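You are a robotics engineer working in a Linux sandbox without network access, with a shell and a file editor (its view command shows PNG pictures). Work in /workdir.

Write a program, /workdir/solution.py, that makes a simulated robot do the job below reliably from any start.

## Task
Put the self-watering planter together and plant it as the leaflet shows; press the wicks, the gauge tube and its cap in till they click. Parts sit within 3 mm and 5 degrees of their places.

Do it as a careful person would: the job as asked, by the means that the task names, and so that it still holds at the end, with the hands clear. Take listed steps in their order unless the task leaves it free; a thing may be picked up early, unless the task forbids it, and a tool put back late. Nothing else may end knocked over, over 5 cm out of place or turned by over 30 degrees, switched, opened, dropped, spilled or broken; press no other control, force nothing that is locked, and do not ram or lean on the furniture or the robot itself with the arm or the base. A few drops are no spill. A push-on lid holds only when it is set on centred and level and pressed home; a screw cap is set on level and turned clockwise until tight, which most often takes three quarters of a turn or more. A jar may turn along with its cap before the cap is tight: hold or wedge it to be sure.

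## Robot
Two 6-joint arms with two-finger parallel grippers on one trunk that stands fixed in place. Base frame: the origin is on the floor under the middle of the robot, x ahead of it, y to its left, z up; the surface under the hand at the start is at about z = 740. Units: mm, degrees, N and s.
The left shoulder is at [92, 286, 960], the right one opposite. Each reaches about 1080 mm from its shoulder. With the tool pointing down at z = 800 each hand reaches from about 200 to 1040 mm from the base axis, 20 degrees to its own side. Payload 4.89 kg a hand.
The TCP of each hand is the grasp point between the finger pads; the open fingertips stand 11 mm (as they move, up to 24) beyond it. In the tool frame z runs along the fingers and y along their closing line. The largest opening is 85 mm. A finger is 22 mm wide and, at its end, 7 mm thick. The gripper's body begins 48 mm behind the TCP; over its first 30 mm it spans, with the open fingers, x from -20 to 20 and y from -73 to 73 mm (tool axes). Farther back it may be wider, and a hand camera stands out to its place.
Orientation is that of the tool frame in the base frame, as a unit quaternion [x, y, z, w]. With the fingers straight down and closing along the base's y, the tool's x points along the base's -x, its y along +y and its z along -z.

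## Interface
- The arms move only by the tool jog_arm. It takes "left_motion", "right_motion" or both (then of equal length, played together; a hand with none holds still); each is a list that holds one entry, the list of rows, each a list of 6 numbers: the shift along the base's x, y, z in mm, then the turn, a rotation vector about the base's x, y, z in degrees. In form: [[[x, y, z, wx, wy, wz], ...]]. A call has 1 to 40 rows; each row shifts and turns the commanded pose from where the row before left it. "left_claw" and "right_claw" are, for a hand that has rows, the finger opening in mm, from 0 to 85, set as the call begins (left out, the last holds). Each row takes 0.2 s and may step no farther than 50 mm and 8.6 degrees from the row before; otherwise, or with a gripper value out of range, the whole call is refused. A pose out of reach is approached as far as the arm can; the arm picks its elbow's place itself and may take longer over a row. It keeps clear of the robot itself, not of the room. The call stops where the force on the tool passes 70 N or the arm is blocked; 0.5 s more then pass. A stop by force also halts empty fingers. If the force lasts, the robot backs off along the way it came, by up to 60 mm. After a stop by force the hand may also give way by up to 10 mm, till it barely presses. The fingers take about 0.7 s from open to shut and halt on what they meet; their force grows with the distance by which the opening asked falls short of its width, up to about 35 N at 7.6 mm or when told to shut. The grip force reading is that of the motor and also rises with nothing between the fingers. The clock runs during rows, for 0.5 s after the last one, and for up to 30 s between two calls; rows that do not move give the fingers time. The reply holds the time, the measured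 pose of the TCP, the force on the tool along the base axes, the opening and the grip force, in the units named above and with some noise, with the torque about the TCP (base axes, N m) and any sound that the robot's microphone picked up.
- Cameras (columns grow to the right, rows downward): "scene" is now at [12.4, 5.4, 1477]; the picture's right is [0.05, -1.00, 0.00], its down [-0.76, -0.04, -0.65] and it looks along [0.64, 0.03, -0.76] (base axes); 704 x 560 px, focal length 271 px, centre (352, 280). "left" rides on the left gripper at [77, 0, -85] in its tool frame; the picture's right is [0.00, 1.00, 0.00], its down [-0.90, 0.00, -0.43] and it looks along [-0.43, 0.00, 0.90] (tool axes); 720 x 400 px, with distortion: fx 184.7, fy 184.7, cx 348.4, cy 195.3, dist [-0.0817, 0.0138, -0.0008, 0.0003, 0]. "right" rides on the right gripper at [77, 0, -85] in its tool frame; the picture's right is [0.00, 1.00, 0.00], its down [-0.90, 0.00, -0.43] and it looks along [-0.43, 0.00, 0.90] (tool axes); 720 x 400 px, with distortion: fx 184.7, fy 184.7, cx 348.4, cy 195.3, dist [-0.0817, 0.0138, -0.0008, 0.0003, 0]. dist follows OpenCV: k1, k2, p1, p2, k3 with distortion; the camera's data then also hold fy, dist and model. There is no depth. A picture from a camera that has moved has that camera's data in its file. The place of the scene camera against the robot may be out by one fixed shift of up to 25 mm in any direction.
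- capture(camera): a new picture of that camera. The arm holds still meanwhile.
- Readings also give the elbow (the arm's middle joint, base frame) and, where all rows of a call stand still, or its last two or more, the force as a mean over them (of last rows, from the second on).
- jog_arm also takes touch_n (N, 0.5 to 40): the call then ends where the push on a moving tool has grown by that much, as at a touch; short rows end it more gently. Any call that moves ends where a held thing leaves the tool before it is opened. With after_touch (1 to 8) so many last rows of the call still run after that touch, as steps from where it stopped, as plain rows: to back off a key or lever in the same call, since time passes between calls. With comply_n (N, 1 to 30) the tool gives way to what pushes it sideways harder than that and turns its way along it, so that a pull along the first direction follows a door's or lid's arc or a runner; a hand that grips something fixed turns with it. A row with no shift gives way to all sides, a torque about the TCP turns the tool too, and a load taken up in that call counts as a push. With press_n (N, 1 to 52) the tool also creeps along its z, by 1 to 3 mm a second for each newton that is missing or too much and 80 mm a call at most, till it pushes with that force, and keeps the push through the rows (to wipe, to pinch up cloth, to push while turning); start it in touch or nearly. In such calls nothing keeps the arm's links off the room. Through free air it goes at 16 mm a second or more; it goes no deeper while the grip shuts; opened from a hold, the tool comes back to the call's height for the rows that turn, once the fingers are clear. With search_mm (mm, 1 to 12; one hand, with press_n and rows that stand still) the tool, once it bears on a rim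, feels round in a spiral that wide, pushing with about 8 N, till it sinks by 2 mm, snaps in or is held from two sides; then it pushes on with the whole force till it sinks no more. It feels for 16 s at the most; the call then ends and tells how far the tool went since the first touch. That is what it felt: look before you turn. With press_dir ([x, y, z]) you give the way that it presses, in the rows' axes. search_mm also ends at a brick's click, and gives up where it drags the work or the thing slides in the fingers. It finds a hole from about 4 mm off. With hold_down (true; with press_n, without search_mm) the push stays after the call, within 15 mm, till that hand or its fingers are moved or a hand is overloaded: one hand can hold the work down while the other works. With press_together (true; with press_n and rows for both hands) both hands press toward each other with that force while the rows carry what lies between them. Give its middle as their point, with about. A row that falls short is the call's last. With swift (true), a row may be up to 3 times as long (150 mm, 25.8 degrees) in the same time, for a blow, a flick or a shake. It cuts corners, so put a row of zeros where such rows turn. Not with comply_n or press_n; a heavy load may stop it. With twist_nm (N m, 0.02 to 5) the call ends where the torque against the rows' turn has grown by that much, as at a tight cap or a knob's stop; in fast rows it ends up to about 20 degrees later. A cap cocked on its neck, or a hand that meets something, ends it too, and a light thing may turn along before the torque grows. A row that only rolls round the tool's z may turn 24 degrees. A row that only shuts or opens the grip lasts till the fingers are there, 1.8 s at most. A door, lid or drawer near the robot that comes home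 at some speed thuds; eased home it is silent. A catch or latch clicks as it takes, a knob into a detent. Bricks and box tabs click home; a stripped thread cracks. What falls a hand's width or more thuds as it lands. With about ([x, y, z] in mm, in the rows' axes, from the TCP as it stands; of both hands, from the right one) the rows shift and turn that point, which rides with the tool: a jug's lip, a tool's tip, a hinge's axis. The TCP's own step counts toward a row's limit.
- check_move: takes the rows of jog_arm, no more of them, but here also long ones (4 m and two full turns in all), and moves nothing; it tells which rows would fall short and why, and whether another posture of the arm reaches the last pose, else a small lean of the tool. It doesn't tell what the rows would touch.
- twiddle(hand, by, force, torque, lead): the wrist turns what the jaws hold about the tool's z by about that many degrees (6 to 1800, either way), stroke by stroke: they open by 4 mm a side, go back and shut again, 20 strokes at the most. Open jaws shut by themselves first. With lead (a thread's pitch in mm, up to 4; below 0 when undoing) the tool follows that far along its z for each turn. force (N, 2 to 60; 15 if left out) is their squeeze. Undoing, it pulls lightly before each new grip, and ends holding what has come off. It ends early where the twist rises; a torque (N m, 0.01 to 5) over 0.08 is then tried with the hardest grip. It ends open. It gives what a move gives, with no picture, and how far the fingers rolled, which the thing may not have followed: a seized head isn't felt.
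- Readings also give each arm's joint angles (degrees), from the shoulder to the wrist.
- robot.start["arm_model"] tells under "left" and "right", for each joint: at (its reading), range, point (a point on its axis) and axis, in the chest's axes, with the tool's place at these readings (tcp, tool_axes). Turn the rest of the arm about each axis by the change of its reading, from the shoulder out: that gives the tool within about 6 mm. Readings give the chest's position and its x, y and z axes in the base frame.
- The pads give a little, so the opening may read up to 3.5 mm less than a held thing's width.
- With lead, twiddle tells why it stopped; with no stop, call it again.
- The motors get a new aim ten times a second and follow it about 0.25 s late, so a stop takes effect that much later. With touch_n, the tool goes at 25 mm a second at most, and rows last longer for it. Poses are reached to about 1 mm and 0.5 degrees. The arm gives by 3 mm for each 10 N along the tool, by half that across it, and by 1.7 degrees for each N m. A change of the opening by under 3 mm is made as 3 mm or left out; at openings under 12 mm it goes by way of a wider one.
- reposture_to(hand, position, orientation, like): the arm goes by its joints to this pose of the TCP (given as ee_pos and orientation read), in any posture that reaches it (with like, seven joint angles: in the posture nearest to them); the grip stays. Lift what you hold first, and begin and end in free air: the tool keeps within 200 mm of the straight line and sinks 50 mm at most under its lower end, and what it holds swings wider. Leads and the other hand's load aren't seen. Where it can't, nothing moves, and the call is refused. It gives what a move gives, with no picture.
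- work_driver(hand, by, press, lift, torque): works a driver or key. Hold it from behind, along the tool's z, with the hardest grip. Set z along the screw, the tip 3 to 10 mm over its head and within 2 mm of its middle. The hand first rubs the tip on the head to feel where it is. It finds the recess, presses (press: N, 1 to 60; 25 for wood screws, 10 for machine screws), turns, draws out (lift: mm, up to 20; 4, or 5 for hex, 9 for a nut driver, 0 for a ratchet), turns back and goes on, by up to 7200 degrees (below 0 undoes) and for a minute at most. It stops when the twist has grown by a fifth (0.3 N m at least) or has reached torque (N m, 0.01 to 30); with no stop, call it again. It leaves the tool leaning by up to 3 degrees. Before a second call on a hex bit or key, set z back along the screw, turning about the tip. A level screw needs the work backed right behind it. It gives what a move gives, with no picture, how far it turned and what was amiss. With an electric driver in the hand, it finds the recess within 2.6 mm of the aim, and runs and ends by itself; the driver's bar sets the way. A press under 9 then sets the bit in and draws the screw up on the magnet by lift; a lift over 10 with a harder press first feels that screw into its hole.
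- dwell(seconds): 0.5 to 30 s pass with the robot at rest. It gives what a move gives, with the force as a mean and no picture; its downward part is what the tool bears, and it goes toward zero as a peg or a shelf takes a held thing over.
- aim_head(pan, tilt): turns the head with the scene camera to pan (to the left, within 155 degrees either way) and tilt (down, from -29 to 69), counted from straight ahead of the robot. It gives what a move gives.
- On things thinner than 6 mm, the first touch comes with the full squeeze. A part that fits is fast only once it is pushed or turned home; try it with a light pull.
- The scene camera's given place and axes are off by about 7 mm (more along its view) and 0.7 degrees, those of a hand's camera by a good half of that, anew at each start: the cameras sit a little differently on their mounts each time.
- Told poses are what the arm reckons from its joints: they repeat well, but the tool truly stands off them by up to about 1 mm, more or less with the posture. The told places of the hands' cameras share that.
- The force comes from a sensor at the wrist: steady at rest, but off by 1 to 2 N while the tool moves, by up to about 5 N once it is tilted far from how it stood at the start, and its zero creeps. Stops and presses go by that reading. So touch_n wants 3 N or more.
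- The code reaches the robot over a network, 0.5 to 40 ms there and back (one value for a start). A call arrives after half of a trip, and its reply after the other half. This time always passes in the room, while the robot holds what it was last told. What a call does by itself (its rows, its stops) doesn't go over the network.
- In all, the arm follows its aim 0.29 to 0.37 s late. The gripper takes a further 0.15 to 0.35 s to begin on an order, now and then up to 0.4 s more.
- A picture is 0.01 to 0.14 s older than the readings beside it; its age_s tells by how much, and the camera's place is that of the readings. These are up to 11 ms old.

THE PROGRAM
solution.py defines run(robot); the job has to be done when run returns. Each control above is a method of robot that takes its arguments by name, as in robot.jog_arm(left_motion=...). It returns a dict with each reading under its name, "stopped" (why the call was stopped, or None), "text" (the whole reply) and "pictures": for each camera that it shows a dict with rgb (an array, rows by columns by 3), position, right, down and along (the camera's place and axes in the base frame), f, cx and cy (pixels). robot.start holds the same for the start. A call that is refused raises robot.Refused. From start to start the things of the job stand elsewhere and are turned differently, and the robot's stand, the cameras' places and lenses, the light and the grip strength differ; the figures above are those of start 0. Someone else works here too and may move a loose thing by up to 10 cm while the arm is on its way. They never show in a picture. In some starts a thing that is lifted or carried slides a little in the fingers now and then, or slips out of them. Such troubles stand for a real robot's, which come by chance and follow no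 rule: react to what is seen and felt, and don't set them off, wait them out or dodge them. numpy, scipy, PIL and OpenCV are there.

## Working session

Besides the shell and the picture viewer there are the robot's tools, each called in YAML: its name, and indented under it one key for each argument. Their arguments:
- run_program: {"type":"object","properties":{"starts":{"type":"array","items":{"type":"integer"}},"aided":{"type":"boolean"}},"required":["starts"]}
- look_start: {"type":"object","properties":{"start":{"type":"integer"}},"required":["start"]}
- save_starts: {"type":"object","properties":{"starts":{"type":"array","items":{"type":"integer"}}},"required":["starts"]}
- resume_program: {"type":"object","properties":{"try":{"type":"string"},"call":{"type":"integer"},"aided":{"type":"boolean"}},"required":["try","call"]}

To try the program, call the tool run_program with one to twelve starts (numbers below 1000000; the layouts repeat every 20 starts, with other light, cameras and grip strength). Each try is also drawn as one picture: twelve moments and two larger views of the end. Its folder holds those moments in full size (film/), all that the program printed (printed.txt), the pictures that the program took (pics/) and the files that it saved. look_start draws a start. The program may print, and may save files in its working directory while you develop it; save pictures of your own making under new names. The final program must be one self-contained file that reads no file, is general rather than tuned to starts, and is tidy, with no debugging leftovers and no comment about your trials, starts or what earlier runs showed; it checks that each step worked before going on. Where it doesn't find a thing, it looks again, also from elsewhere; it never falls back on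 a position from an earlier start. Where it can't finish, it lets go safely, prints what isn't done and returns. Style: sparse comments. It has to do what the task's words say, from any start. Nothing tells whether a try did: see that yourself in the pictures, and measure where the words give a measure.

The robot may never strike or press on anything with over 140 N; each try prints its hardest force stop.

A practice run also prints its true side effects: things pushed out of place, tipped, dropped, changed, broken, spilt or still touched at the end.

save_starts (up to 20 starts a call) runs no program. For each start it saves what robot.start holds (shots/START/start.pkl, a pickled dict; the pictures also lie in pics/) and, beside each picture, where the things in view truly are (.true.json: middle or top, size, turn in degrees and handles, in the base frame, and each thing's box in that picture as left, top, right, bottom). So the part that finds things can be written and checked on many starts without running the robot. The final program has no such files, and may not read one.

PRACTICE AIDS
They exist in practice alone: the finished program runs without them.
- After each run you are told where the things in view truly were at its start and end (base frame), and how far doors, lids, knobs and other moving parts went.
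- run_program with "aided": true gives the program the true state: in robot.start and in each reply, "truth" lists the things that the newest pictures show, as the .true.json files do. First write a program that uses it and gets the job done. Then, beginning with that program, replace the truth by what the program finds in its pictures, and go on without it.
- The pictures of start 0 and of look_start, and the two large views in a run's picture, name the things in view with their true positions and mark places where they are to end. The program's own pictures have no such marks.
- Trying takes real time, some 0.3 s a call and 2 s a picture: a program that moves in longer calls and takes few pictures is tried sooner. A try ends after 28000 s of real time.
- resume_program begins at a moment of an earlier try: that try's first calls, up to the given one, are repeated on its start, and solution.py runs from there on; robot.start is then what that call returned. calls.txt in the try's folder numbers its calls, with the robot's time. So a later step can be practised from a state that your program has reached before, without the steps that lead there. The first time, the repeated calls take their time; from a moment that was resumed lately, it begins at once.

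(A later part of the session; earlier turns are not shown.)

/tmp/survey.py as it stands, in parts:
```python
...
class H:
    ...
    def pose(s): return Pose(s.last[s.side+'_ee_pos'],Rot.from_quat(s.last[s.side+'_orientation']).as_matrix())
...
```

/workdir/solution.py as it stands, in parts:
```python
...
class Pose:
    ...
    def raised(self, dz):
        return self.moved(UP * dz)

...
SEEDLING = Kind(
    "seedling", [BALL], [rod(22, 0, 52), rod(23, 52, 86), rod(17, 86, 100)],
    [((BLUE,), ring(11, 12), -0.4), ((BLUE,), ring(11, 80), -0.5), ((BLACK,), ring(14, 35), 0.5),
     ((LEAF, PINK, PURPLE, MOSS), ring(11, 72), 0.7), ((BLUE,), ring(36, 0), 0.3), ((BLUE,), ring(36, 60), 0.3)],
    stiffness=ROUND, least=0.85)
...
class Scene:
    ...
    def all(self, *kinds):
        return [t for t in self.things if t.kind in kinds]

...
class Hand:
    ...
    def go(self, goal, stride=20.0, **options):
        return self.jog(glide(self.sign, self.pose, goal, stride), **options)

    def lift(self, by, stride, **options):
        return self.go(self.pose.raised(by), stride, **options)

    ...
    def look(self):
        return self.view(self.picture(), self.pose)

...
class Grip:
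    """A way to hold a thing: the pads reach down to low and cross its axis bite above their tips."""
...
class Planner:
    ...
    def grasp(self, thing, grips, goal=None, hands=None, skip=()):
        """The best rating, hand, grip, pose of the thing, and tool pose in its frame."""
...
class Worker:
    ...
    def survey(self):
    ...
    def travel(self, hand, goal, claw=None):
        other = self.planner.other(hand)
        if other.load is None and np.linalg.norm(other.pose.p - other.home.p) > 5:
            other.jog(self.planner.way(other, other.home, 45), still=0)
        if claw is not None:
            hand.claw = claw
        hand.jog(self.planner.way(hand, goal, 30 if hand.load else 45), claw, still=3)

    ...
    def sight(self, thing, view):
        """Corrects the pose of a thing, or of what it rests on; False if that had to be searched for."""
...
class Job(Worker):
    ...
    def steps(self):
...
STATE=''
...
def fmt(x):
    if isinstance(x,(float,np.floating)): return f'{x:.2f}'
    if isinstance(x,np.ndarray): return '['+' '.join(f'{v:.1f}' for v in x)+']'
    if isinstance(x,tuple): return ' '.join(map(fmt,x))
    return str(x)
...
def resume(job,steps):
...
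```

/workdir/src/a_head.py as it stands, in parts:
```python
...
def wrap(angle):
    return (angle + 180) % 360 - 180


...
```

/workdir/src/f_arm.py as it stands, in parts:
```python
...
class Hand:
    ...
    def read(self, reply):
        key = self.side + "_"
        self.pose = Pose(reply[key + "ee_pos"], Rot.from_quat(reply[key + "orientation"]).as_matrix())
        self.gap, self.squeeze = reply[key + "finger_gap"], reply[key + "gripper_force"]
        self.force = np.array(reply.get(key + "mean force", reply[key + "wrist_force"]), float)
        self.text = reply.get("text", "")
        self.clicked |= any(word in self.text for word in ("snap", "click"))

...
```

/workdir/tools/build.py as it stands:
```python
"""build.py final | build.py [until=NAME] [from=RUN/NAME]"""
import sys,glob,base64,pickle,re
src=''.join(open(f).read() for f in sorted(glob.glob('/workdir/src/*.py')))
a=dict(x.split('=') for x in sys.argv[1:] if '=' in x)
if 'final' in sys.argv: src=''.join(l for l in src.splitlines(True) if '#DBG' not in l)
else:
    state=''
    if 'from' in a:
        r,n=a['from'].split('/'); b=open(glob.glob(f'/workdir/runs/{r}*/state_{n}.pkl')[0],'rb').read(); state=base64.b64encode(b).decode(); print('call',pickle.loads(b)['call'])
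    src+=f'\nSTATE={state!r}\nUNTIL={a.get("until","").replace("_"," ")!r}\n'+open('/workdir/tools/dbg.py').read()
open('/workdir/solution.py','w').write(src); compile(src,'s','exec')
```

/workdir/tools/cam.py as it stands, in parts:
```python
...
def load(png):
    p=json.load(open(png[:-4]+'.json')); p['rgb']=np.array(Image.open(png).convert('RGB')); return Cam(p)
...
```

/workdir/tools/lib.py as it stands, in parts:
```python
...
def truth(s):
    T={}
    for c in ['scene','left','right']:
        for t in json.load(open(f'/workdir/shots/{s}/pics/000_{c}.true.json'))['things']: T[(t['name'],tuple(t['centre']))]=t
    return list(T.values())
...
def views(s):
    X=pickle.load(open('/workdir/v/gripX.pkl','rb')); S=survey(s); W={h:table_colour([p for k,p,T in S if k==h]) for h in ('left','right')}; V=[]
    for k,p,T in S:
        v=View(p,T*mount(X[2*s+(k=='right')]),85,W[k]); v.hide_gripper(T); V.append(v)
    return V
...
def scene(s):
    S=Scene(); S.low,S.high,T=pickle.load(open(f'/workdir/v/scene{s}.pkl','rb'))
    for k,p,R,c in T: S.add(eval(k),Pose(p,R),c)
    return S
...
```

run_program:
  starts: [10,11,30,31]
  aided: true

```text
start 10: the program ran to its end; ended at 238 s after 118 calls; force stops 0; side effects: sw plant0 broken; sw plant1 broken; sw plant2 broken; sw plant3 broken; picture: runs/028_start10/film.png
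truly, at the start (base frame, mm): stoneware trough middle [594.0, -62.0, 777.0], turned 94.0 degrees; planter deck middle [737.0, 20.0, 752.0], turned -90.0 degrees; gauge float middle [690.0, 359.0, 799.0], turned 175.0 degrees; mesh basket middle [556.0, 296.0, 762.0], turned -179.0 degrees; green shamrock seedling middle [482.0, -13.0, 790.0], turned 162.0 degrees; green plant label middle [749.0, -367.0, 769.0], turned -75.0 degrees; mesh basket middle [461.0, 355.0, 762.0], turned -74.0 degrees; pink cyclamen seedling middle [473.0, -291.0, 792.0], turned 83.0 degrees; pink plant label middle [791.0, -356.0, 769.0], turned -75.0 degrees; mesh basket middle [434.0, 86.0, 762.0], turned 47.0 degrees; purple shamrock seedling middle [382.0, -311.0, 790.0], turned -77.0 degrees; purple plant label middle [771.0, -279.0, 769.0], turned -75.0 degrees; mesh basket middle [554.0, 189.0, 762.0], turned 78.0 degrees; white cyclamen seedling middle [445.0, -96.0, 792.0], turned -79.0 degrees; white plant label middle [729.0, -290.0, 769.0], turned -75.0 degrees; clay wick middle [746.0, 429.0, 764.0], turned 175.0 degrees
truly, at the end (base frame, mm): stoneware trough middle [594.0, -62.0, 777.0], turned 94.0 degrees; planter deck middle [737.0, 20.0, 752.0], turned -90.0 degrees; gauge float middle [690.0, 359.0, 799.0], turned 175.0 degrees; mesh basket middle [556.0, 296.0, 762.0], turned -179.0 degrees; green shamrock seedling middle [482.0, -14.0, 790.0], turned 161.0 degrees; green plant label middle [749.0, -367.0, 769.0], turned -75.0 degrees; mesh basket middle [461.0, 355.0, 762.0], turned -74.0 degrees; pink cyclamen seedling middle [473.0, -293.0, 792.0], turned 83.0 degrees; pink plant label middle [791.0, -356.0, 769.0], turned -75.0 degrees; mesh basket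 middle [434.0, 86.0, 762.0], turned 47.0 degrees; purple shamrock seedling middle [380.0, -312.0, 790.0], turned -78.0 degrees; purple plant label middle [771.0, -279.0, 769.0], turned -75.0 degrees; mesh basket middle [554.0, 189.0, 762.0], turned 78.0 degrees; white cyclamen seedling middle [444.0, -97.0, 792.0], turned -79.0 degrees; white plant label middle [729.0, -290.0, 769.0], turned -75.0 degrees; clay wick middle [450.0, 178.0, 746.0], turned -37.0 degrees
green 41.5:41.5/1.0 41:42.2/1.4 40.5:41.1/2.6 LEFT#2 (40.8, 0.0)
purple 41.5:41.5/1.1 41:42.2/1.3 40.5:41.1/2.3 LEFT#2 (41.5, 0.1)
pink 41.5:42.5/0.0 LEFT#1 (42.5, 0.0)
white 41.5:42.5/4.8 LEFT#3 (41.5, 0.1)
shut 27.6

start 11: the program ran to its end; ended at 186 s after 95 calls; force stops 0; side effects: sw plant0 broken; sw plant1 broken; sw plant2 broken; sw plant3 broken; picture: runs/028_start11/film.png
truly, at the start (base frame, mm): stoneware trough middle [595.0, 20.0, 777.0], turned -90.0 degrees; planter deck middle [737.0, 20.0, 752.0], turned -90.0 degrees; gauge float middle [727.0, 355.0, 799.0], turned 178.0 degrees; mesh basket middle [483.0, 143.0, 762.0], turned -157.0 degrees; green shamrock seedling middle [458.0, -301.0, 790.0], turned -170.0 degrees; green plant label middle [749.0, -365.0, 769.0], turned -90.0 degrees; mesh basket middle [477.0, 303.0, 762.0], turned -74.0 degrees; pink cyclamen seedling middle [579.0, -255.0, 792.0], turned -52.0 degrees; pink plant label middle [793.0, -366.0, 769.0], turned -90.0 degrees; mesh basket middle [903.0, 315.0, 762.0], turned -107.0 degrees; purple shamrock seedling middle [607.0, -347.0, 790.0], turned -86.0 degrees; purple plant label middle [793.0, -286.0, 769.0], turned -90.0 degrees; mesh basket middle [576.0, 374.0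, 762.0], turned 178.0 degrees; white cyclamen seedling middle [472.0, -213.0, 792.0], turned 85.0 degrees; white plant label middle [749.0, -285.0, 769.0], turned -90.0 degrees; clay wick middle [779.0, 428.0, 764.0], turned 178.0 degrees
truly, at the end (base frame, mm): stoneware trough middle [595.0, 20.0, 777.0], turned -90.0 degrees; planter deck middle [737.0, 20.0, 752.0], turned -90.0 degrees; gauge float middle [727.0, 355.0, 799.0], turned 178.0 degrees; mesh basket middle [483.0, 143.0, 762.0], turned -157.0 degrees; green shamrock seedling middle [459.0, -302.0, 790.0], turned -170.0 degrees; green plant label middle [749.0, -365.0, 769.0], turned -90.0 degrees; mesh basket middle [477.0, 303.0, 762.0], turned -74.0 degrees; pink cyclamen seedling middle [579.0, -255.0, 792.0], turned -52.0 degrees; pink plant label middle [793.0, -366.0, 769.0], turned -90.0 degrees; mesh basket middle [903.0, 315.0, 762.0], turned -107.0 degrees; purple shamrock seedling middle [607.0, -347.0, 790.0], turned -86.0 degrees; purple plant label middle [793.0, -286.0, 769.0], turned -90.0 degrees; mesh basket middle [576.0, 374.0, 762.0], turned 178.0 degrees; white cyclamen seedling middle [472.0, -213.0, 792.0], turned 86.0 degrees; white plant label middle [749.0, -285.0, 769.0], turned -90.0 degrees; clay wick middle [614.0, 286.0, 746.0], turned 69.0 degrees
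green 41.5:42.2/1.7 LEFT#4 (41.4, 0.0)
purple 41.5:42.5/1.2 LEFT#4 (42.2, 0.1)
pink 41.5:42.9/0.1 LEFT#1 (42.9, 0.1)
white 41.5:42.5/1.5 41:41.4/0.0 LEFT#1 (41.4, 0.0)
shut 27.4

start 30: the program ran to its end; ended at 369 s after 176 calls; force stops 0; side effects: sw plant0 broken; sw plant2 broken; sw plant3 broken; picture: runs/028_start30/film.png
truly, at the start (base frame, mm): stoneware trough middle [594.0, -62.0, 777.0], turned 94.0 degrees; planter deck middle [737.0, 20.0, 752.0], turned -90.0 degrees; gauge float middle [690.0, 358.0, 799.0], turned 175.0 degrees; mesh basket middle [556.0, 296.0, 762.0], turned -179.0 degrees; green shamrock seedling middle [482.0, -13.0, 790.0], turned 162.0 degrees; green plant label middle [749.0, -367.0, 769.0], turned -75.0 degrees; mesh basket middle [461.0, 355.0, 762.0], turned -75.0 degrees; pink cyclamen seedling middle [473.0, -291.0, 792.0], turned 83.0 degrees; pink plant label middle [791.0, -356.0, 769.0], turned -75.0 degrees; mesh basket middle [434.0, 86.0, 762.0], turned 47.0 degrees; purple shamrock seedling middle [381.0, -311.0, 790.0], turned -77.0 degrees; purple plant label middle [771.0, -279.0, 769.0], turned -75.0 degrees; mesh basket middle [555.0, 189.0, 762.0], turned 78.0 degrees; white cyclamen seedling middle [445.0, -97.0, 792.0], turned -79.0 degrees; white plant label middle [728.0, -290.0, 769.0], turned -75.0 degrees; clay wick middle [746.0, 429.0, 764.0], turned 175.0 degrees
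truly, at the end (base frame, mm): stoneware trough middle [594.0, -62.0, 777.0], turned 94.0 degrees; planter deck middle [737.0, 20.0, 752.0], turned -90.0 degrees; gauge float middle [690.0, 358.0, 799.0], turned 175.0 degrees; mesh basket middle [556.0, 296.0, 762.0], turned -179.0 degrees; green shamrock seedling middle [482.0, -14.0, 790.0], turned 162.0 degrees; green plant label middle [749.0, -367.0, 769.0], turned -75.0 degrees; mesh basket middle [461.0, 355.0, 762.0], turned -75.0 degrees; pink cyclamen seedling middle [473.0, -292.0, 792.0], turned 83.0 degrees; pink plant label middle [791.0, -356.0, 769.0], turned -75.0 degrees; mesh basket middle [434.0, 86.0, 762.0], turned 47.0 degrees; purple shamrock seedling middle [381.0, -312.0, 790.0], turned -78.0 degrees; purple plant label middle [771.0, -279.0, 769.0], turned -75.0 degrees; mesh basket middle [555.0, 189.0, 762.0], turned 78.0 degrees; white cyclamen seedling middle [445.0, -97.0, 792.0], turned -79.0 degrees; white plant label middle [728.0, -290.0, 769.0], turned -75.0 degrees; clay wick middle [450.0, 178.0, 746.0], turned -37.0 degrees
green 41.5:42.1/0.9 41:42.1/1.5 40.5:41.1/3.4 LEFT#3 (40.3, 0.1)
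purple 41.5:41.6/0.9 41:41.6/1.9 40.5:41.6/3.1 LEFT#3 (40.8, 0.1)
pink 41.5:44.7/7.3 41:44.5/9.8 40.5:44.5/10.4 40:44.5/10.9 39:43.2/11.9
white 41.5:43.2/3.2 41:43.2/3.3 40.5:42.9/5.1 LEFT#3 (40.3, 0.0)
shut 26.9

start 31: the program ran to its end; ended at 197 s after 97 calls; force stops 0; side effects: sw plant0 broken; sw plant1 broken; sw plant2 broken; sw plant3 broken; picture: runs/028_start31/film.png
truly, at the start (base frame, mm): stoneware trough middle [595.0, 20.0, 777.0], turned -90.0 degrees; planter deck middle [737.0, 20.0, 752.0], turned -90.0 degrees; gauge float middle [727.0, 355.0, 799.0], turned 178.0 degrees; mesh basket middle [483.0, 143.0, 762.0], turned -157.0 degrees; green shamrock seedling middle [458.0, -301.0, 790.0], turned -170.0 degrees; green plant label middle [749.0, -365.0, 769.0], turned -90.0 degrees; mesh basket middle [477.0, 303.0, 762.0], turned -74.0 degrees; pink cyclamen seedling middle [579.0, -255.0, 792.0], turned -52.0 degrees; pink plant label middle [793.0, -366.0, 769.0], turned -90.0 degrees; mesh basket middle [903.0, 315.0, 762.0], turned -107.0 degrees; purple shamrock seedling middle [607.0, -347.0, 790.0], turned -86.0 degrees; purple plant label middle [793.0, -286.0, 769.0], turned -90.0 degrees; mesh basket middle [576.0, 374.0, 762.0], turned 178.0 degrees; white cyclamen seedling middle [472.0, -213.0, 792.0], turned 85.0 degrees; white plant label middle [749.0, -285.0, 769.0], turned -90.0 degrees; clay wick middle [779.0, 428.0, 764.0], turned 178.0 degrees
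truly, at the end (base frame, mm): stoneware trough middle [595.0, 20.0, 777.0], turned -90.0 degrees; planter deck middle [737.0, 20.0, 752.0], turned -90.0 degrees; gauge float middle [727.0, 355.0, 799.0], turned 178.0 degrees; mesh basket middle [483.0, 143.0, 762.0], turned -157.0 degrees; green shamrock seedling middle [459.0, -302.0, 790.0], turned -170.0 degrees; green plant label middle [749.0, -365.0, 769.0], turned -90.0 degrees; mesh basket middle [477.0, 303.0, 762.0], turned -74.0 degrees; pink cyclamen seedling middle [578.0, -256.0, 792.0], turned -52.0 degrees; pink plant label middle [793.0, -366.0, 769.0], turned -90.0 degrees; mesh basket middle [903.0, 315.0, 762.0], turned -107.0 degrees; purple shamrock seedling middle [606.0, -347.0, 790.0], turned -86.0 degrees; purple plant label middle [793.0, -286.0, 769.0], turned -90.0 degrees; mesh basket middle [576.0, 374.0, 762.0], turned 178.0 degrees; white cyclamen seedling middle [471.0, -213.0, 792.0], turned 86.0 degrees; white plant label middle [749.0, -285.0, 769.0], turned -90.0 degrees; clay wick middle [614.0, 286.0, 746.0], turned 69.0 degrees
green 41.5:42.0/1.9 LEFT#4 (41.6, 0.1)
purple 41.5:42.4/1.7 41:42.0/3.0 LEFT#3 (40.8, 0.0)
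pink 41.5:42.8/0.1 LEFT#1 (42.8, 0.1)
white 41.5:42.4/2.1 LEFT#3 (42.0, 0.0)
shut 25.3
```

```bash
cd /workdir && export OMP_NUM_THREADS=1 OPENBLAS_NUM_THREADS=1
cat > /tmp/probe.py <<'E'

def run(robot):
    job=Job(robot); steps=resume(job,job.steps())
    if not STATE: job.survey()
    for colour in ('green','purple','pink','white'):
        t=next(t for t in job.scene.all(SEEDLING) if t.colour==colour); out=[]
        grip=Grip(43,41,6,20,tilts=(0,12,-12)) if colour in('green','purple') else Grip(43,31,4,20,tilts=(32,-32))
        score,hand,grip,t.pose,tool=job.planner.grasp(t,[grip])
        if score<0: print(colour,'skip'); continue
        job.travel(hand,(t.pose*tool).raised(85),63); job.sight(t,hand.look())
        hand.go((t.pose*tool).raised(70),8,still=3)
        if hand.go(t.pose*tool,4,touch_n=4): out.append('touch')
        left=''
        for claw in (42.4,42.7,43.0):
            R=[]
            for k in range(6):
                try:
                    hand.grip(55); left='A'; hand.grip(claw); a=(hand.gap,hand.squeeze); left='B'; hand.grip(claw-3.05); left=''
                except Trouble: break
                R.append(a+(hand.gap,hand.squeeze))
            out.append(f'{claw}:'+fmt(np.mean(R,0) if R else '')+(f' LEFT{left}#{len(R)+1} {hand.gap}' if left else ''))
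            if left: break
        for _ in range(2):
            with suppress(Trouble): hand.grip(63)
        hand.lift(85,10)
        print(colour,*out)
E
python tools/build.py && cat /tmp/probe.py >> solution.py
```

```text
(no output)
```

run_program:
  starts: [10,11]
  aided: true

```text
start 10: the program ran to its end; ended at 180 s after 89 calls; force stops 0; side effects: sw plant0 broken; sw plant1 broken; sw plant2 broken; sw plant3 broken; picture: runs/029_start10/film.png
truly, at the start (base frame, mm): stoneware trough middle [594.0, -62.0, 777.0], turned 94.0 degrees; planter deck middle [737.0, 20.0, 752.0], turned -90.0 degrees; gauge float middle [690.0, 359.0, 799.0], turned 175.0 degrees; mesh basket middle [556.0, 296.0, 762.0], turned -179.0 degrees; green shamrock seedling middle [482.0, -13.0, 790.0], turned 162.0 degrees; green plant label middle [749.0, -367.0, 769.0], turned -75.0 degrees; mesh basket middle [461.0, 355.0, 762.0], turned -74.0 degrees; pink cyclamen seedling middle [473.0, -291.0, 792.0], turned 83.0 degrees; pink plant label middle [791.0, -356.0, 769.0], turned -75.0 degrees; mesh basket middle [434.0, 86.0, 762.0], turned 47.0 degrees; purple shamrock seedling middle [382.0, -311.0, 790.0], turned -77.0 degrees; purple plant label middle [771.0, -279.0, 769.0], turned -75.0 degrees; mesh basket middle [554.0, 189.0, 762.0], turned 78.0 degrees; white cyclamen seedling middle [445.0, -96.0, 792.0], turned -79.0 degrees; white plant label middle [729.0, -290.0, 769.0], turned -75.0 degrees; clay wick middle [746.0, 429.0, 764.0], turned 175.0 degrees
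truly, at the end (base frame, mm): stoneware trough middle [594.0, -62.0, 777.0], turned 94.0 degrees; planter deck middle [737.0, 20.0, 752.0], turned -90.0 degrees; gauge float middle [690.0, 359.0, 799.0], turned 175.0 degrees; mesh basket middle [556.0, 296.0, 762.0], turned -179.0 degrees; green shamrock seedling middle [482.0, -13.0, 790.0], turned 162.0 degrees; green plant label middle [749.0, -367.0, 769.0], turned -75.0 degrees; mesh basket middle [461.0, 355.0, 762.0], turned -74.0 degrees; pink cyclamen seedling middle [473.0, -292.0, 792.0], turned 84.0 degrees; pink plant label middle [791.0, -356.0, 769.0], turned -75.0 degrees; mesh basket middle [434.0, 86.0, 762.0], turned 47.0 degrees; purple shamrock seedling middle [382.0, -311.0, 790.0], turned -78.0 degrees; purple plant label middle [771.0, -279.0, 769.0], turned -75.0 degrees; mesh basket middle [554.0, 189.0, 762.0], turned 78.0 degrees; white cyclamen seedling middle [446.0, -97.0, 792.0], turned -79.0 degrees; white plant label middle [729.0, -290.0, 769.0], turned -75.0 degrees; clay wick middle [746.0, 429.0, 764.0], turned 175.0 degrees
green 42.4:[42.5 0.1 40.5 5.1] LEFTB#2 39.4
purple 42.4: LEFTB#1 40.8
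pink 42.4:[43.5 3.7 41.1 7.6] LEFTB#2 40.8
white 42.4: LEFTB#1 39.4

start 11: the program ran to its end; ended at 172 s after 86 calls; force stops 0; side effects: sw plant0 broken; sw plant1 broken; sw plant2 broken; sw plant3 broken; picture: runs/029_start11/film.png
truly, at the start (base frame, mm): stoneware trough middle [595.0, 20.0, 777.0], turned -90.0 degrees; planter deck middle [737.0, 20.0, 752.0], turned -90.0 degrees; gauge float middle [727.0, 355.0, 799.0], turned 178.0 degrees; mesh basket middle [483.0, 143.0, 762.0], turned -157.0 degrees; green shamrock seedling middle [458.0, -301.0, 790.0], turned -170.0 degrees; green plant label middle [749.0, -365.0, 769.0], turned -90.0 degrees; mesh basket middle [477.0, 303.0, 762.0], turned -74.0 degrees; pink cyclamen seedling middle [579.0, -255.0, 792.0], turned -52.0 degrees; pink plant label middle [793.0, -366.0, 769.0], turned -90.0 degrees; mesh basket middle [903.0, 315.0, 762.0], turned -107.0 degrees; purple shamrock seedling middle [607.0, -347.0, 790.0], turned -86.0 degrees; purple plant label middle [793.0, -286.0, 769.0], turned -90.0 degrees; mesh basket middle [576.0, 374.0, 762.0], turned 178.0 degrees; white cyclamen seedling middle [472.0, -213.0, 792.0], turned 85.0 degrees; white plant label middle [749.0, -285.0, 769.0], turned -90.0 degrees; clay wick middle [779.0, 428.0, 764.0], turned 178.0 degrees
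truly, at the end (base frame, mm): stoneware trough middle [595.0, 20.0, 777.0], turned -90.0 degrees; planter deck middle [737.0, 20.0, 752.0], turned -90.0 degrees; gauge float middle [727.0, 355.0, 799.0], turned 178.0 degrees; mesh basket middle [483.0, 143.0, 762.0], turned -157.0 degrees; green shamrock seedling middle [459.0, -301.0, 790.0], turned -170.0 degrees; green plant label middle [749.0, -365.0, 769.0], turned -90.0 degrees; mesh basket middle [477.0, 303.0, 762.0], turned -74.0 degrees; pink cyclamen seedling middle [578.0, -256.0, 792.0], turned -52.0 degrees; pink plant label middle [793.0, -366.0, 769.0], turned -90.0 degrees; mesh basket middle [903.0, 315.0, 762.0], turned -107.0 degrees; purple shamrock seedling middle [607.0, -347.0, 790.0], turned -86.0 degrees; purple plant label middle [793.0, -286.0, 769.0], turned -90.0 degrees; mesh basket middle [576.0, 374.0, 762.0], turned 178.0 degrees; white cyclamen seedling middle [472.0, -213.0, 792.0], turned 85.0 degrees; white plant label middle [749.0, -285.0, 769.0], turned -90.0 degrees; clay wick middle [614.0, 286.0, 746.0], turned 69.0 degrees
green 42.4: LEFTB#1 40.7
purple 42.4:[42.9 0.2 41.1 4.8] LEFTB#2 38.9
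pink 42.4:[42.9 0.1 40.7 6.7] LEFTB#2 41.4
white 42.4: LEFTB#1 39.6
```

```bash
cd /workdir && export OMP_NUM_THREADS=1 OPENBLAS_NUM_THREADS=1 && cat > /tmp/t.py <<'E'
exec(open('/workdir/tools/lib.py').read())
for run in ('017_start11','017_start10'):
    A=pickle.load(open(f'/workdir/runs/{run}/views.pkl','rb')); last=None
    for r in A:
        T=r['truth']; T=T['things'] if isinstance(T,dict) else T
        for q in T or []:
            if 'green sham' in q['name']:
                k=(tuple(q['size']),tuple(q['centre']),q['tilt'])
                if k!=last: print(run,r['n'],{a:b for a,b in q.items() if a not in('box','name')}); last=k
for s in range(20):
    print(s,[(t['centre'][:2],t['yaw']) for t in truth(s) if 'deck' in t['name']][:1],[t['size'] for t in truth(s) if 'green sham' in t['name']][:1],[t['size'] for t in truth(s) if 'pink cyc' in t['name']][:1])
E
python /tmp/t.py | cut -c1-200
```

```text
017_start11 3 {'centre': [458.0, -301.0, 790.0], 'size': [43.0, 43.0, 100.0], 'yaw': -170.0, 'tilt': 0, 'foot_top_z': [740.0, 840.0]}
017_start11 394 {'centre': [389.0, -268.0, 761.0], 'size': [43.0, 43.0, 100.0], 'yaw': -98.0, 'tilt': 85, 'foot_top_z': [732.0, 789.0]}
017_start11 396 {'centre': [387.0, -282.0, 760.0], 'size': [43.0, 43.0, 100.0], 'yaw': -99.0, 'tilt': 85, 'foot_top_z': [726.0, 794.0]}
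017_start11 398 {'centre': [387.0, -283.0, 760.0], 'size': [43.0, 43.0, 100.0], 'yaw': -99.0, 'tilt': 85, 'foot_top_z': [726.0, 794.0]}
017_start10 3 {'centre': [482.0, -13.0, 790.0], 'size': [43.0, 43.0, 100.0], 'yaw': 162.0, 'tilt': 0, 'foot_top_z': [740.0, 840.0]}
017_start10 371 {'centre': [503.0, -24.0, 790.0], 'size': [43.0, 43.0, 100.0], 'yaw': 30.0, 'tilt': 0, 'foot_top_z': [740.0, 840.0]}
017_start10 386 {'centre': [504.0, 76.0, 761.0], 'size': [43.0, 43.0, 100.0], 'yaw': 13.0, 'tilt': 85, 'foot_top_z': [727.0, 795.0]}
0 [([779.0, 97.0], -89.0)] [[43.0, 43.0, 100.0]] [[47.0, 45.0, 104.0]]
1 [([834.0, 11.0], -89.0)] [[43.0, 43.0, 100.0]] [[47.0, 45.0, 104.0]]
2 [([751.0, 78.0], -89.0)] [[43.0, 43.0, 100.0]] [[47.0, 45.0, 104.0]]
3 [([737.0, 20.0], -90.0)] [[43.0, 43.0, 100.0]] [[47.0, 45.0, 104.0]]
4 [([462.0, -90.0], 1.0)] [[43.0, 43.0, 100.0]] [[47.0, 45.0, 104.0]]
5 [([787.0, -30.0], -90.0)] [[43.0, 43.0, 100.0]] [[47.0, 45.0, 104.0]]
6 [([787.0, 20.0], -90.0)] [[43.0, 43.0, 100.0]] [[47.0, 45.0, 104.0]]
7 [([787.0, 70.0], -90.0)] [[43.0, 43.0, 100.0]] [[47.0, 45.0, 104.0]]
8 [([835.0, 11.0], -89.0)] [[43.0, 43.0, 100.0]] [[47.0, 45.0, 104.0]]
9 [([732.0, 3.0], -90.0)] [[43.0, 43.0, 100.0]] [[47.0, 45.0, 104.0]]
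10 [([737.0, 20.0], -90.0)] [[43.0, 43.0, 100.0]] [[47.0, 45.0, 104.0]]
11 [([737.0, 20.0], -90.0)] [[43.0, 43.0, 100.0]] [[47.0, 45.0, 104.0]]
12 [([737.0, 35.0], -91.0)] [[43.0, 43.0, 100.0]] [[47.0, 45.0, 104.0]]
13 [([779.0, -5.0], -88.0)] [[43.0, 43.0, 100.0]] [[47.0, 45.0, 104.0]]
14 [([841.0, 35.0], -91.0)] [[43.0, 43.0, 100.0]] [[47.0, 45.0, 104.0]]
15 [([845.0, 58.0], -89.0)] [[43.0, 43.0, 100.0]] [[47.0, 45.0, 104.0]]
16 [([819.0, 40.0], 90.0)] [[43.0, 43.0, 100.0]] [[47.0, 45.0, 104.0]]
17 [([737.0, 20.0], -90.0)] [[43.0, 43.0, 100.0]] [[47.0, 45.0, 104.0]]
18 [([783.0, -49.0], -90.0)] [[43.0, 43.0, 100.0]] [[47.0, 45.0, 104.0]]
19 [([837.0, 70.0], -90.0)] [[43.0, 43.0, 100.0]] [[47.0, 45.0, 104.0]]
```

```bash
cd /workdir && cat > solution.py <<'E'
def run(robot):
    M=[[[0.3,0,0,0,0,0]]]; Z=[[[0]*6]*3]
    for side in ('right',):
        out=[]
        for target in range(13,83,3):
            robot.jog_arm(right_motion=Z,right_claw=85)
            r=robot.jog_arm(right_motion=M,right_claw=target); M[0][0][0]*=-1
            q=robot.dwell(seconds=0.5)
            out.append(f"{target}:{r['right_finger_gap']-target:.1f}/{r['right_gripper_force']:.0f},{q['right_finger_gap']-target:.1f}")
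        print(*out, round(q['time_s']-r['time_s'],3))
    print(r['text'][-300:])
E
```

```text
(no output)
```

run_program:
  starts: [11,6]

```text
start 11: the program ran to its end; ended at 102 s after 72 calls; force stops 0; side effects: none; picture: runs/030_start11/film.png
truly, at the start (base frame, mm): stoneware trough middle [595.0, 20.0, 777.0], turned -90.0 degrees; planter deck middle [737.0, 20.0, 752.0], turned -90.0 degrees; gauge float middle [727.0, 355.0, 799.0], turned 178.0 degrees; mesh basket middle [483.0, 143.0, 762.0], turned -157.0 degrees; green shamrock seedling middle [458.0, -301.0, 790.0], turned -170.0 degrees; green plant label middle [749.0, -365.0, 769.0], turned -90.0 degrees; mesh basket middle [477.0, 303.0, 762.0], turned -74.0 degrees; pink cyclamen seedling middle [579.0, -255.0, 792.0], turned -52.0 degrees; pink plant label middle [793.0, -366.0, 769.0], turned -90.0 degrees; mesh basket middle [903.0, 315.0, 762.0], turned -107.0 degrees; purple shamrock seedling middle [607.0, -347.0, 790.0], turned -86.0 degrees; purple plant label middle [793.0, -286.0, 769.0], turned -90.0 degrees; mesh basket middle [576.0, 374.0, 762.0], turned 178.0 degrees; white cyclamen seedling middle [472.0, -213.0, 792.0], turned 85.0 degrees; white plant label middle [749.0, -285.0, 769.0], turned -90.0 degrees; clay wick middle [779.0, 428.0, 764.0], turned 178.0 degrees
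truly, at the end (base frame, mm): stoneware trough middle [595.0, 20.0, 777.0], turned -90.0 degrees; planter deck middle [737.0, 20.0, 752.0], turned -90.0 degrees; gauge float middle [727.0, 355.0, 799.0], turned 178.0 degrees; mesh basket middle [483.0, 143.0, 762.0], turned -157.0 degrees; green shamrock seedling middle [458.0, -301.0, 790.0], turned -170.0 degrees; green plant label middle [749.0, -365.0, 769.0], turned -90.0 degrees; mesh basket middle [477.0, 303.0, 762.0], turned -74.0 degrees; pink cyclamen seedling middle [579.0, -255.0, 792.0], turned -52.0 degrees; pink plant label middle [793.0, -366.0, 769.0], turned -90.0 degrees; mesh basket middle [903.0, 315.0, 762.0], turned -107.0 degrees; purple shamrock seedling middle [607.0, -347.0, 790.0], turned -86.0 degrees; purple plant label middle [793.0, -286.0, 769.0], turned -90.0 degrees; mesh basket middle [576.0, 374.0, 762.0], turned 178.0 degrees; white cyclamen seedling middle [472.0, -213.0, 792.0], turned 85.0 degrees; white plant label middle [749.0, -285.0, 769.0], turned -90.0 degrees; clay wick middle [779.0, 428.0, 764.0], turned 178.0 degrees
13:-0.1/0,-0.1 16:-0.1/0,-0.1 19:0.2/0,0.2 22:-0.2/0,-0.2 25:-0.2/0,-0.2 28:0.5/0,0.5 31:-0.3/0,-0.3 34:0.0/0,0.0 37:0.7/0,0.7 40:0.3/0,0.3 43:0.3/0,0.3 46:0.2/0,0.2 49:0.2/0,0.2 52:0.5/0,0.5 55:0.1/0,0.1 58:0.5/0,0.5 61:0.0/0,0.0 64:0.4/0,0.4 67:0.3/0,0.3 70:0.3/0,0.3 73:0.3/0,0.3 76:0.2/0,0.2 79:0.2/0,0.2 82:0.5/0,0.5 1.0
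ce: 0.0
right_joint angles: [12.6, 18.2, 0.0, 85.3, 103.5, 90.0, 12.7]
right_elbow: [188.0, -384.0, 1363.9]
right joints allow a turn about the tool's z of: [160.0, -180.0]
chest position: [-0.0, 0.1, 960.0]
chest axes: [[1.0, 0.0, 0.0], [0.0, 1.0, 0.0], [0.0, 0.0, 1.0]]
head pan, tilt: [-0.2, 52.3]

start 6: the program ran to its end; ended at 107 s after 72 calls; force stops 0; side effects: none; picture: runs/030_start6/film.png
truly, at the start (base frame, mm): stoneware trough middle [514.0, -45.0, 777.0], turned 171.0 degrees; planter deck middle [787.0, 20.0, 752.0], turned -90.0 degrees; gauge float middle [809.0, 335.0, 799.0], turned -154.0 degrees; mesh basket middle [562.0, 324.0, 762.0], turned -63.0 degrees; green shamrock seedling middle [723.0, -229.0, 790.0], turned -174.0 degrees; green plant label middle [814.0, -352.0, 769.0], turned -94.0 degrees; mesh basket middle [660.0, 114.0, 762.0], turned -13.0 degrees; pink cyclamen seedling middle [486.0, -341.0, 792.0], turned -33.0 degrees; pink plant label middle [858.0, -355.0, 769.0], turned -94.0 degrees; mesh basket middle [459.0, 308.0, 762.0], turned 127.0 degrees; purple shamrock seedling middle [633.0, -233.0, 790.0], turned 61.0 degrees; purple plant label middle [863.0, -275.0, 769.0], turned -94.0 degrees; mesh basket middle [670.0, 324.0, 762.0], turned 171.0 degrees; white cyclamen seedling middle [665.0, -335.0, 792.0], turned 119.0 degrees; white plant label middle [819.0, -272.0, 769.0], turned -94.0 degrees; clay wick middle [822.0, 424.0, 764.0], turned -154.0 degrees
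truly, at the end (base frame, mm): stoneware trough middle [514.0, -45.0, 777.0], turned 171.0 degrees; planter deck middle [787.0, 20.0, 752.0], turned -90.0 degrees; gauge float middle [809.0, 335.0, 799.0], turned -154.0 degrees; mesh basket middle [562.0, 324.0, 762.0], turned -63.0 degrees; green shamrock seedling middle [723.0, -229.0, 790.0], turned -174.0 degrees; green plant label middle [814.0, -352.0, 769.0], turned -94.0 degrees; mesh basket middle [660.0, 114.0, 762.0], turned -13.0 degrees; pink cyclamen seedling middle [486.0, -341.0, 792.0], turned -33.0 degrees; pink plant label middle [858.0, -355.0, 769.0], turned -94.0 degrees; mesh basket middle [459.0, 308.0, 762.0], turned 127.0 degrees; purple shamrock seedling middle [633.0, -233.0, 790.0], turned 61.0 degrees; purple plant label middle [863.0, -275.0, 769.0], turned -94.0 degrees; mesh basket middle [670.0, 324.0, 762.0], turned 171.0 degrees; white cyclamen seedling middle [665.0, -335.0, 792.0], turned 119.0 degrees; white plant label middle [819.0, -272.0, 769.0], turned -94.0 degrees; clay wick middle [822.0, 424.0, 764.0], turned -154.0 degrees
13:-0.3/0,-0.3 16:-0.5/0,-0.5 19:0.2/0,0.2 22:0.0/0,0.0 25:0.1/0,0.1 28:-0.1/0,-0.1 31:0.6/0,0.6 34:-0.5/0,-0.5 37:-0.1/0,-0.1 40:0.0/0,0.0 43:0.1/0,0.1 46:0.5/0,0.5 49:0.3/0,0.3 52:0.4/0,0.4 55:0.2/0,0.2 58:0.3/0,0.3 61:0.1/0,0.1 64:0.5/0,0.5 67:0.3/0,0.3 70:0.4/0,0.4 73:0.2/0,0.2 76:0.3/0,0.3 79:0.0/0,0.0 82:0.5/0,0.5 1.0
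force: 0.0
right_joint angles: [11.6, 3.6, 0.0, 101.2, 104.7, 90.0, 11.6]
right_elbow: [84.0, -408.2, 1383.9]
right joints allow a turn about the tool's z of: [160.0, -180.0]
chest position: [0.0, 0.1, 960.0]
chest axes: [[1.0, 0.0, 0.0], [0.0, 1.0, 0.0], [0.0, 0.0, 1.0]]
head pan, tilt: [1.8, 52.6]
```

```bash
cd /workdir && for d in runs/014_start[01] runs/016_start[4679] runs/017_start1[23]; do echo -n "$d: "; awk '/== green seedling/{f=1} /== green label/{f=0} f && /bring/{print prev} {prev=$0}' $d/log.txt | sed -E 's/.*F \[[^ ]+ [^ ]+ ([^]]+)\] gap ([0-9.]+) ?([0-9.]*) t.*/\1,\2,\3/' | tr '\n' ' '; echo; done
export OMP_NUM_THREADS=1 OPENBLAS_NUM_THREADS=1
cat > /tmp/probe.py <<'E'

def run(robot):
    job=Job(robot); steps=resume(job,job.steps())
    if not STATE: job.survey()
    for colour in ('green','purple','pink','white'):
        t=next(t for t in job.scene.all(SEEDLING) if t.colour==colour); out=[]
        grip=Grip(43,56,6,20,tilts=(0,))
        score,hand,grip,t.pose,tool=job.planner.grasp(t,[grip])
        if score<0: print(colour,'skip'); continue
        job.travel(hand,(t.pose*tool).raised(85),63); job.sight(t,hand.look())
        hand.go((t.pose*tool).raised(55),8,still=3); job.sight(t,hand.look())
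        if hand.go(t.pose*tool,4,touch_n=4): out.append('touch')
        left=''; claw=42
        try:
            while claw>20:
                hand.grip(55); hand.grip(claw)
                if hand.squeeze>2.5: break
                claw-=2
            out.append(f'yaw {wrap(t.pose.yaw):.0f} first {claw}:{hand.gap}/{hand.squeeze}')
            claw=hand.gap+hand.squeeze/4-3.5
            for k in range(12):
                hand.grip(56+(k*5)%12); hand.grip(claw); out.append(f'{hand.gap}/{hand.squeeze:.0f}')
        except Trouble: out.append(f'LEFT {claw} {hand.gap}')
        for _ in range(2):
            with suppress(Trouble): hand.grip(63)
        hand.lift(85,10)
        print(colour,*out)
E
python tools/build.py && cat /tmp/probe.py >> solution.py
```

```text
runs/014_start0: 0.1,41.20, 0.1,42.00, 0.1,41.20, -0.8,41.60, 
runs/014_start1: -0.1,41.20, -0.2,42.40, -0.2,41.20, -0.3,41.20, 
runs/016_start4: -0.7,40.90, -0.5,41.60, -0.3,41.20, -0.2,41.20, 
runs/016_start6: -0.9,41.20, -0.7,41.50, -0.8,41.20, -0.2,43.10, 
runs/016_start7: -0.8,41.50, -1.1,41.30, -0.9,42.50, -0.6,41.50, 
runs/016_start9: -0.2,41.00, -0.3,40.70, -0.1,41.40, -0.4,42.90, 
runs/017_start12: -0.3,40.80, -0.2,41.10, 0.0,40.80, -0.4,40.50, 
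runs/017_start13: -1.0,40.90, -1.2,42.00, -1.0,41.60, -0.6,42.30, 
```

run_program:
  starts: [10,11]
  aided: true

```text
start 10: the program ran to its end; ended at 147 s after 75 calls; force stops 0; side effects: sw plant0 broken; sw plant1 broken; picture: runs/031_start10/film.png
truly, at the start (base frame, mm): stoneware trough middle [594.0, -62.0, 777.0], turned 94.0 degrees; planter deck middle [737.0, 20.0, 752.0], turned -90.0 degrees; gauge float middle [690.0, 359.0, 799.0], turned 175.0 degrees; mesh basket middle [556.0, 296.0, 762.0], turned -179.0 degrees; green shamrock seedling middle [482.0, -13.0, 790.0], turned 162.0 degrees; green plant label middle [749.0, -367.0, 769.0], turned -75.0 degrees; mesh basket middle [461.0, 355.0, 762.0], turned -74.0 degrees; pink cyclamen seedling middle [473.0, -291.0, 792.0], turned 83.0 degrees; pink plant label middle [791.0, -356.0, 769.0], turned -75.0 degrees; mesh basket middle [434.0, 86.0, 762.0], turned 47.0 degrees; purple shamrock seedling middle [382.0, -311.0, 790.0], turned -77.0 degrees; purple plant label middle [771.0, -279.0, 769.0], turned -75.0 degrees; mesh basket middle [554.0, 189.0, 762.0], turned 78.0 degrees; white cyclamen seedling middle [445.0, -96.0, 792.0], turned -79.0 degrees; white plant label middle [729.0, -290.0, 769.0], turned -75.0 degrees; clay wick middle [746.0, 429.0, 764.0], turned 175.0 degrees
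truly, at the end (base frame, mm): stoneware trough middle [594.0, -62.0, 777.0], turned 94.0 degrees; planter deck middle [737.0, 20.0, 752.0], turned -90.0 degrees; gauge float middle [690.0, 359.0, 799.0], turned 175.0 degrees; mesh basket middle [556.0, 296.0, 762.0], turned -179.0 degrees; green shamrock seedling middle [482.0, -12.0, 790.0], turned 161.0 degrees; green plant label middle [749.0, -367.0, 769.0], turned -75.0 degrees; mesh basket middle [461.0, 355.0, 762.0], turned -74.0 degrees; pink cyclamen seedling middle [474.0, -292.0, 792.0], turned 83.0 degrees; pink plant label middle [791.0, -356.0, 769.0], turned -75.0 degrees; mesh basket middle [434.0, 86.0, 762.0], turned 47.0 degrees; purple shamrock seedling middle [382.0, -311.0, 790.0], turned -77.0 degrees; purple plant label middle [771.0, -279.0, 769.0], turned -75.0 degrees; mesh basket middle [554.0, 189.0, 762.0], turned 78.0 degrees; white cyclamen seedling middle [444.0, -98.0, 792.0], turned -78.0 degrees; white plant label middle [729.0, -290.0, 769.0], turned -75.0 degrees; clay wick middle [450.0, 178.0, 746.0], turned -37.0 degrees
green LEFT 36 36.0
purple skip
pink LEFT 42 42.2
white yaw -45 first 42:43.2/2.6 LEFT 40.35 50.0

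start 11: the program ran to its end; ended at 169 s after 90 calls; force stops 0; side effects: sw plant0 broken; sw plant1 broken; sw plant2 broken; sw plant3 broken; picture: runs/031_start11/film.png
truly, at the start (base frame, mm): stoneware trough middle [595.0, 20.0, 777.0], turned -90.0 degrees; planter deck middle [737.0, 20.0, 752.0], turned -90.0 degrees; gauge float middle [727.0, 355.0, 799.0], turned 178.0 degrees; mesh basket middle [483.0, 143.0, 762.0], turned -157.0 degrees; green shamrock seedling middle [458.0, -301.0, 790.0], turned -170.0 degrees; green plant label middle [749.0, -365.0, 769.0], turned -90.0 degrees; mesh basket middle [477.0, 303.0, 762.0], turned -74.0 degrees; pink cyclamen seedling middle [579.0, -255.0, 792.0], turned -52.0 degrees; pink plant label middle [793.0, -366.0, 769.0], turned -90.0 degrees; mesh basket middle [903.0, 315.0, 762.0], turned -107.0 degrees; purple shamrock seedling middle [607.0, -347.0, 790.0], turned -86.0 degrees; purple plant label middle [793.0, -286.0, 769.0], turned -90.0 degrees; mesh basket middle [576.0, 374.0, 762.0], turned 178.0 degrees; white cyclamen seedling middle [472.0, -213.0, 792.0], turned 85.0 degrees; white plant label middle [749.0, -285.0, 769.0], turned -90.0 degrees; clay wick middle [779.0, 428.0, 764.0], turned 178.0 degrees
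truly, at the end (base frame, mm): stoneware trough middle [595.0, 20.0, 777.0], turned -90.0 degrees; planter deck middle [737.0, 20.0, 752.0], turned -90.0 degrees; gauge float middle [727.0, 355.0, 799.0], turned 178.0 degrees; mesh basket middle [483.0, 143.0, 762.0], turned -157.0 degrees; green shamrock seedling middle [458.0, -300.0, 790.0], turned -170.0 degrees; green plant label middle [749.0, -365.0, 769.0], turned -90.0 degrees; mesh basket middle [477.0, 303.0, 762.0], turned -74.0 degrees; pink cyclamen seedling middle [578.0, -256.0, 792.0], turned -53.0 degrees; pink plant label middle [793.0, -366.0, 769.0], turned -90.0 degrees; mesh basket middle [903.0, 315.0, 762.0], turned -107.0 degrees; purple shamrock seedling middle [607.0, -348.0, 790.0], turned -85.0 degrees; purple plant label middle [793.0, -286.0, 769.0], turned -90.0 degrees; mesh basket middle [576.0, 374.0, 762.0], turned 178.0 degrees; white cyclamen seedling middle [472.0, -213.0, 792.0], turned 85.0 degrees; white plant label middle [749.0, -285.0, 769.0], turned -90.0 degrees; clay wick middle [779.0, 428.0, 764.0], turned 178.0 degrees
green LEFT 36 36.3
purple LEFT 34 34.4
pink yaw 0 first 42:42.9/5.0 LEFT 40.65 41.1
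white LEFT 42 42.5
```

```bash
cd /workdir && for d in runs/014_start[01] runs/016_start[4679] runs/017_start1[0-3]; do echo -n "$d: "; awk '/== basket 1/{f=1} /== green seedling/{f=0} f && / gap .* force/{printf "%s ", $3}' $d/log.txt; echo -n " | "; awk '/== deck/{f=1} /== basket 1/{f=0} f && / gap .* force/{printf "%s ", $3}' $d/log.txt; echo -n " | snaps "; grep " press True" $d/log.txt | sed -E 's/.* ([0-9.]+)\]/\1/' | tr '\n' ' ' ; echo " Theld $(grep -c '^[0-9]*    T held' $d/log.txt)"; done; grep -h "T held" runs/017_start1[01]/log.txt | grep -v "~" | head; python - <<'E'
import pickle
s=pickle.load(open('/workdir/shots/11/start.pkl','rb')); print(s['text'][:1500] if 'text' in s else s.keys())
E
```

```text
runs/014_start0: 58.80 58.00 58.80 58.40  | 20.00 22.80 12.00 29.60  | snaps 15.8 15.4 15.3 16.2 17.6 17.8  Theld 0
runs/014_start1: 57.60 58.40 58.00 58.00  | 20.00 22.80 12.00 29.60  | snaps 14.4 17.1 16.4 16.3 22.5 26.8  Theld 1
runs/016_start4: 58.70 58.70 57.20 58.70  | 19.90 22.80 12.00 29.60  | snaps 17.8 16.7 16.1 16.9 14.5 22.1  Theld 0
runs/016_start6: 58.30 58.90 58.90 58.30  | 20.10 22.90 12.10 29.40  | snaps 14.8 15.8 12.5 12.4 12.7 21.9  Theld 0
runs/016_start7: 58.30 58.80 58.80 58.30  | 19.90 22.80 12.00 29.50  | snaps 15.4 14.9 19.1 15.3 20.6 20.3  Theld 5
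runs/016_start9: 58.10 57.40 58.90 57.80  | 20.10 22.80 12.20 29.60  | snaps 17.8 15.0 16.2 15.8 15.4 22.2  Theld 0
runs/017_start10: 58.80 58.80 58.80 57.50  | 20.10 22.80 11.90 29.60  | snaps 15.1 12.0 17.8 15.3 20.1 19.7  Theld 0
runs/017_start11: 57.40 57.40 58.50 57.40  | 20.00 22.90 11.80 29.60  | snaps 16.1 15.9 16.6 15.4 24.9 26.2  Theld 0
runs/017_start12: 58.50 58.50 58.80 58.80  | 20.10 22.80 12.10 29.60  | snaps 15.7 17.4 13.0 14.9 11.3 24.0  Theld 0
runs/017_start13: 58.80 57.00 58.10 57.70  | 19.90 22.80 11.90 29.70  | snaps 15.9 15.3 15.0 16.2 24.7 28.6  Theld 1
time_s: 0.0
left_ee_pos: [587.7, 236.8, 1038.3]
left_orientation: [0.0, 1.0, 0.0, 0.0]
left_wrist_force: [0.0, 0.0, 0.0]
left_moment: [0.0, 0.0, 0.0]
left_finger_gap: 85.1
left_gripper_force: 0.1
left_joint angles: [5.2, 8.5, 0.0, 96.3, 104.8, 90.0, 5.2]
left_elbow: [121.9, 406.8, 1380.0]
right_ee_pos: [629.9, -155.4, 1030.6]
right_orientation: [0.001, 1.0, 0.001, 0.0]
right_wrist_force: [0.0, 0.0, 0.0]
right_moment: [0.0, 0.0, 0.0]
right_finger_gap: 85.1
right_gripper_force: 0.1
right_joint angles: [12.6, 18.2, 0.0, 85.3, 103.5, 90.0, 12.7]
right_elbow: [188.0, -384.0, 1363.9]
chest position: [-0.0, 0.1, 960.0]
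chest axes: [[1.0, -0.0004, 0.0], [0.0004, 1.0, 0.0], [0.0, 0.0, 1.0]]
head pan, tilt: [-0.2, 52.3]
```

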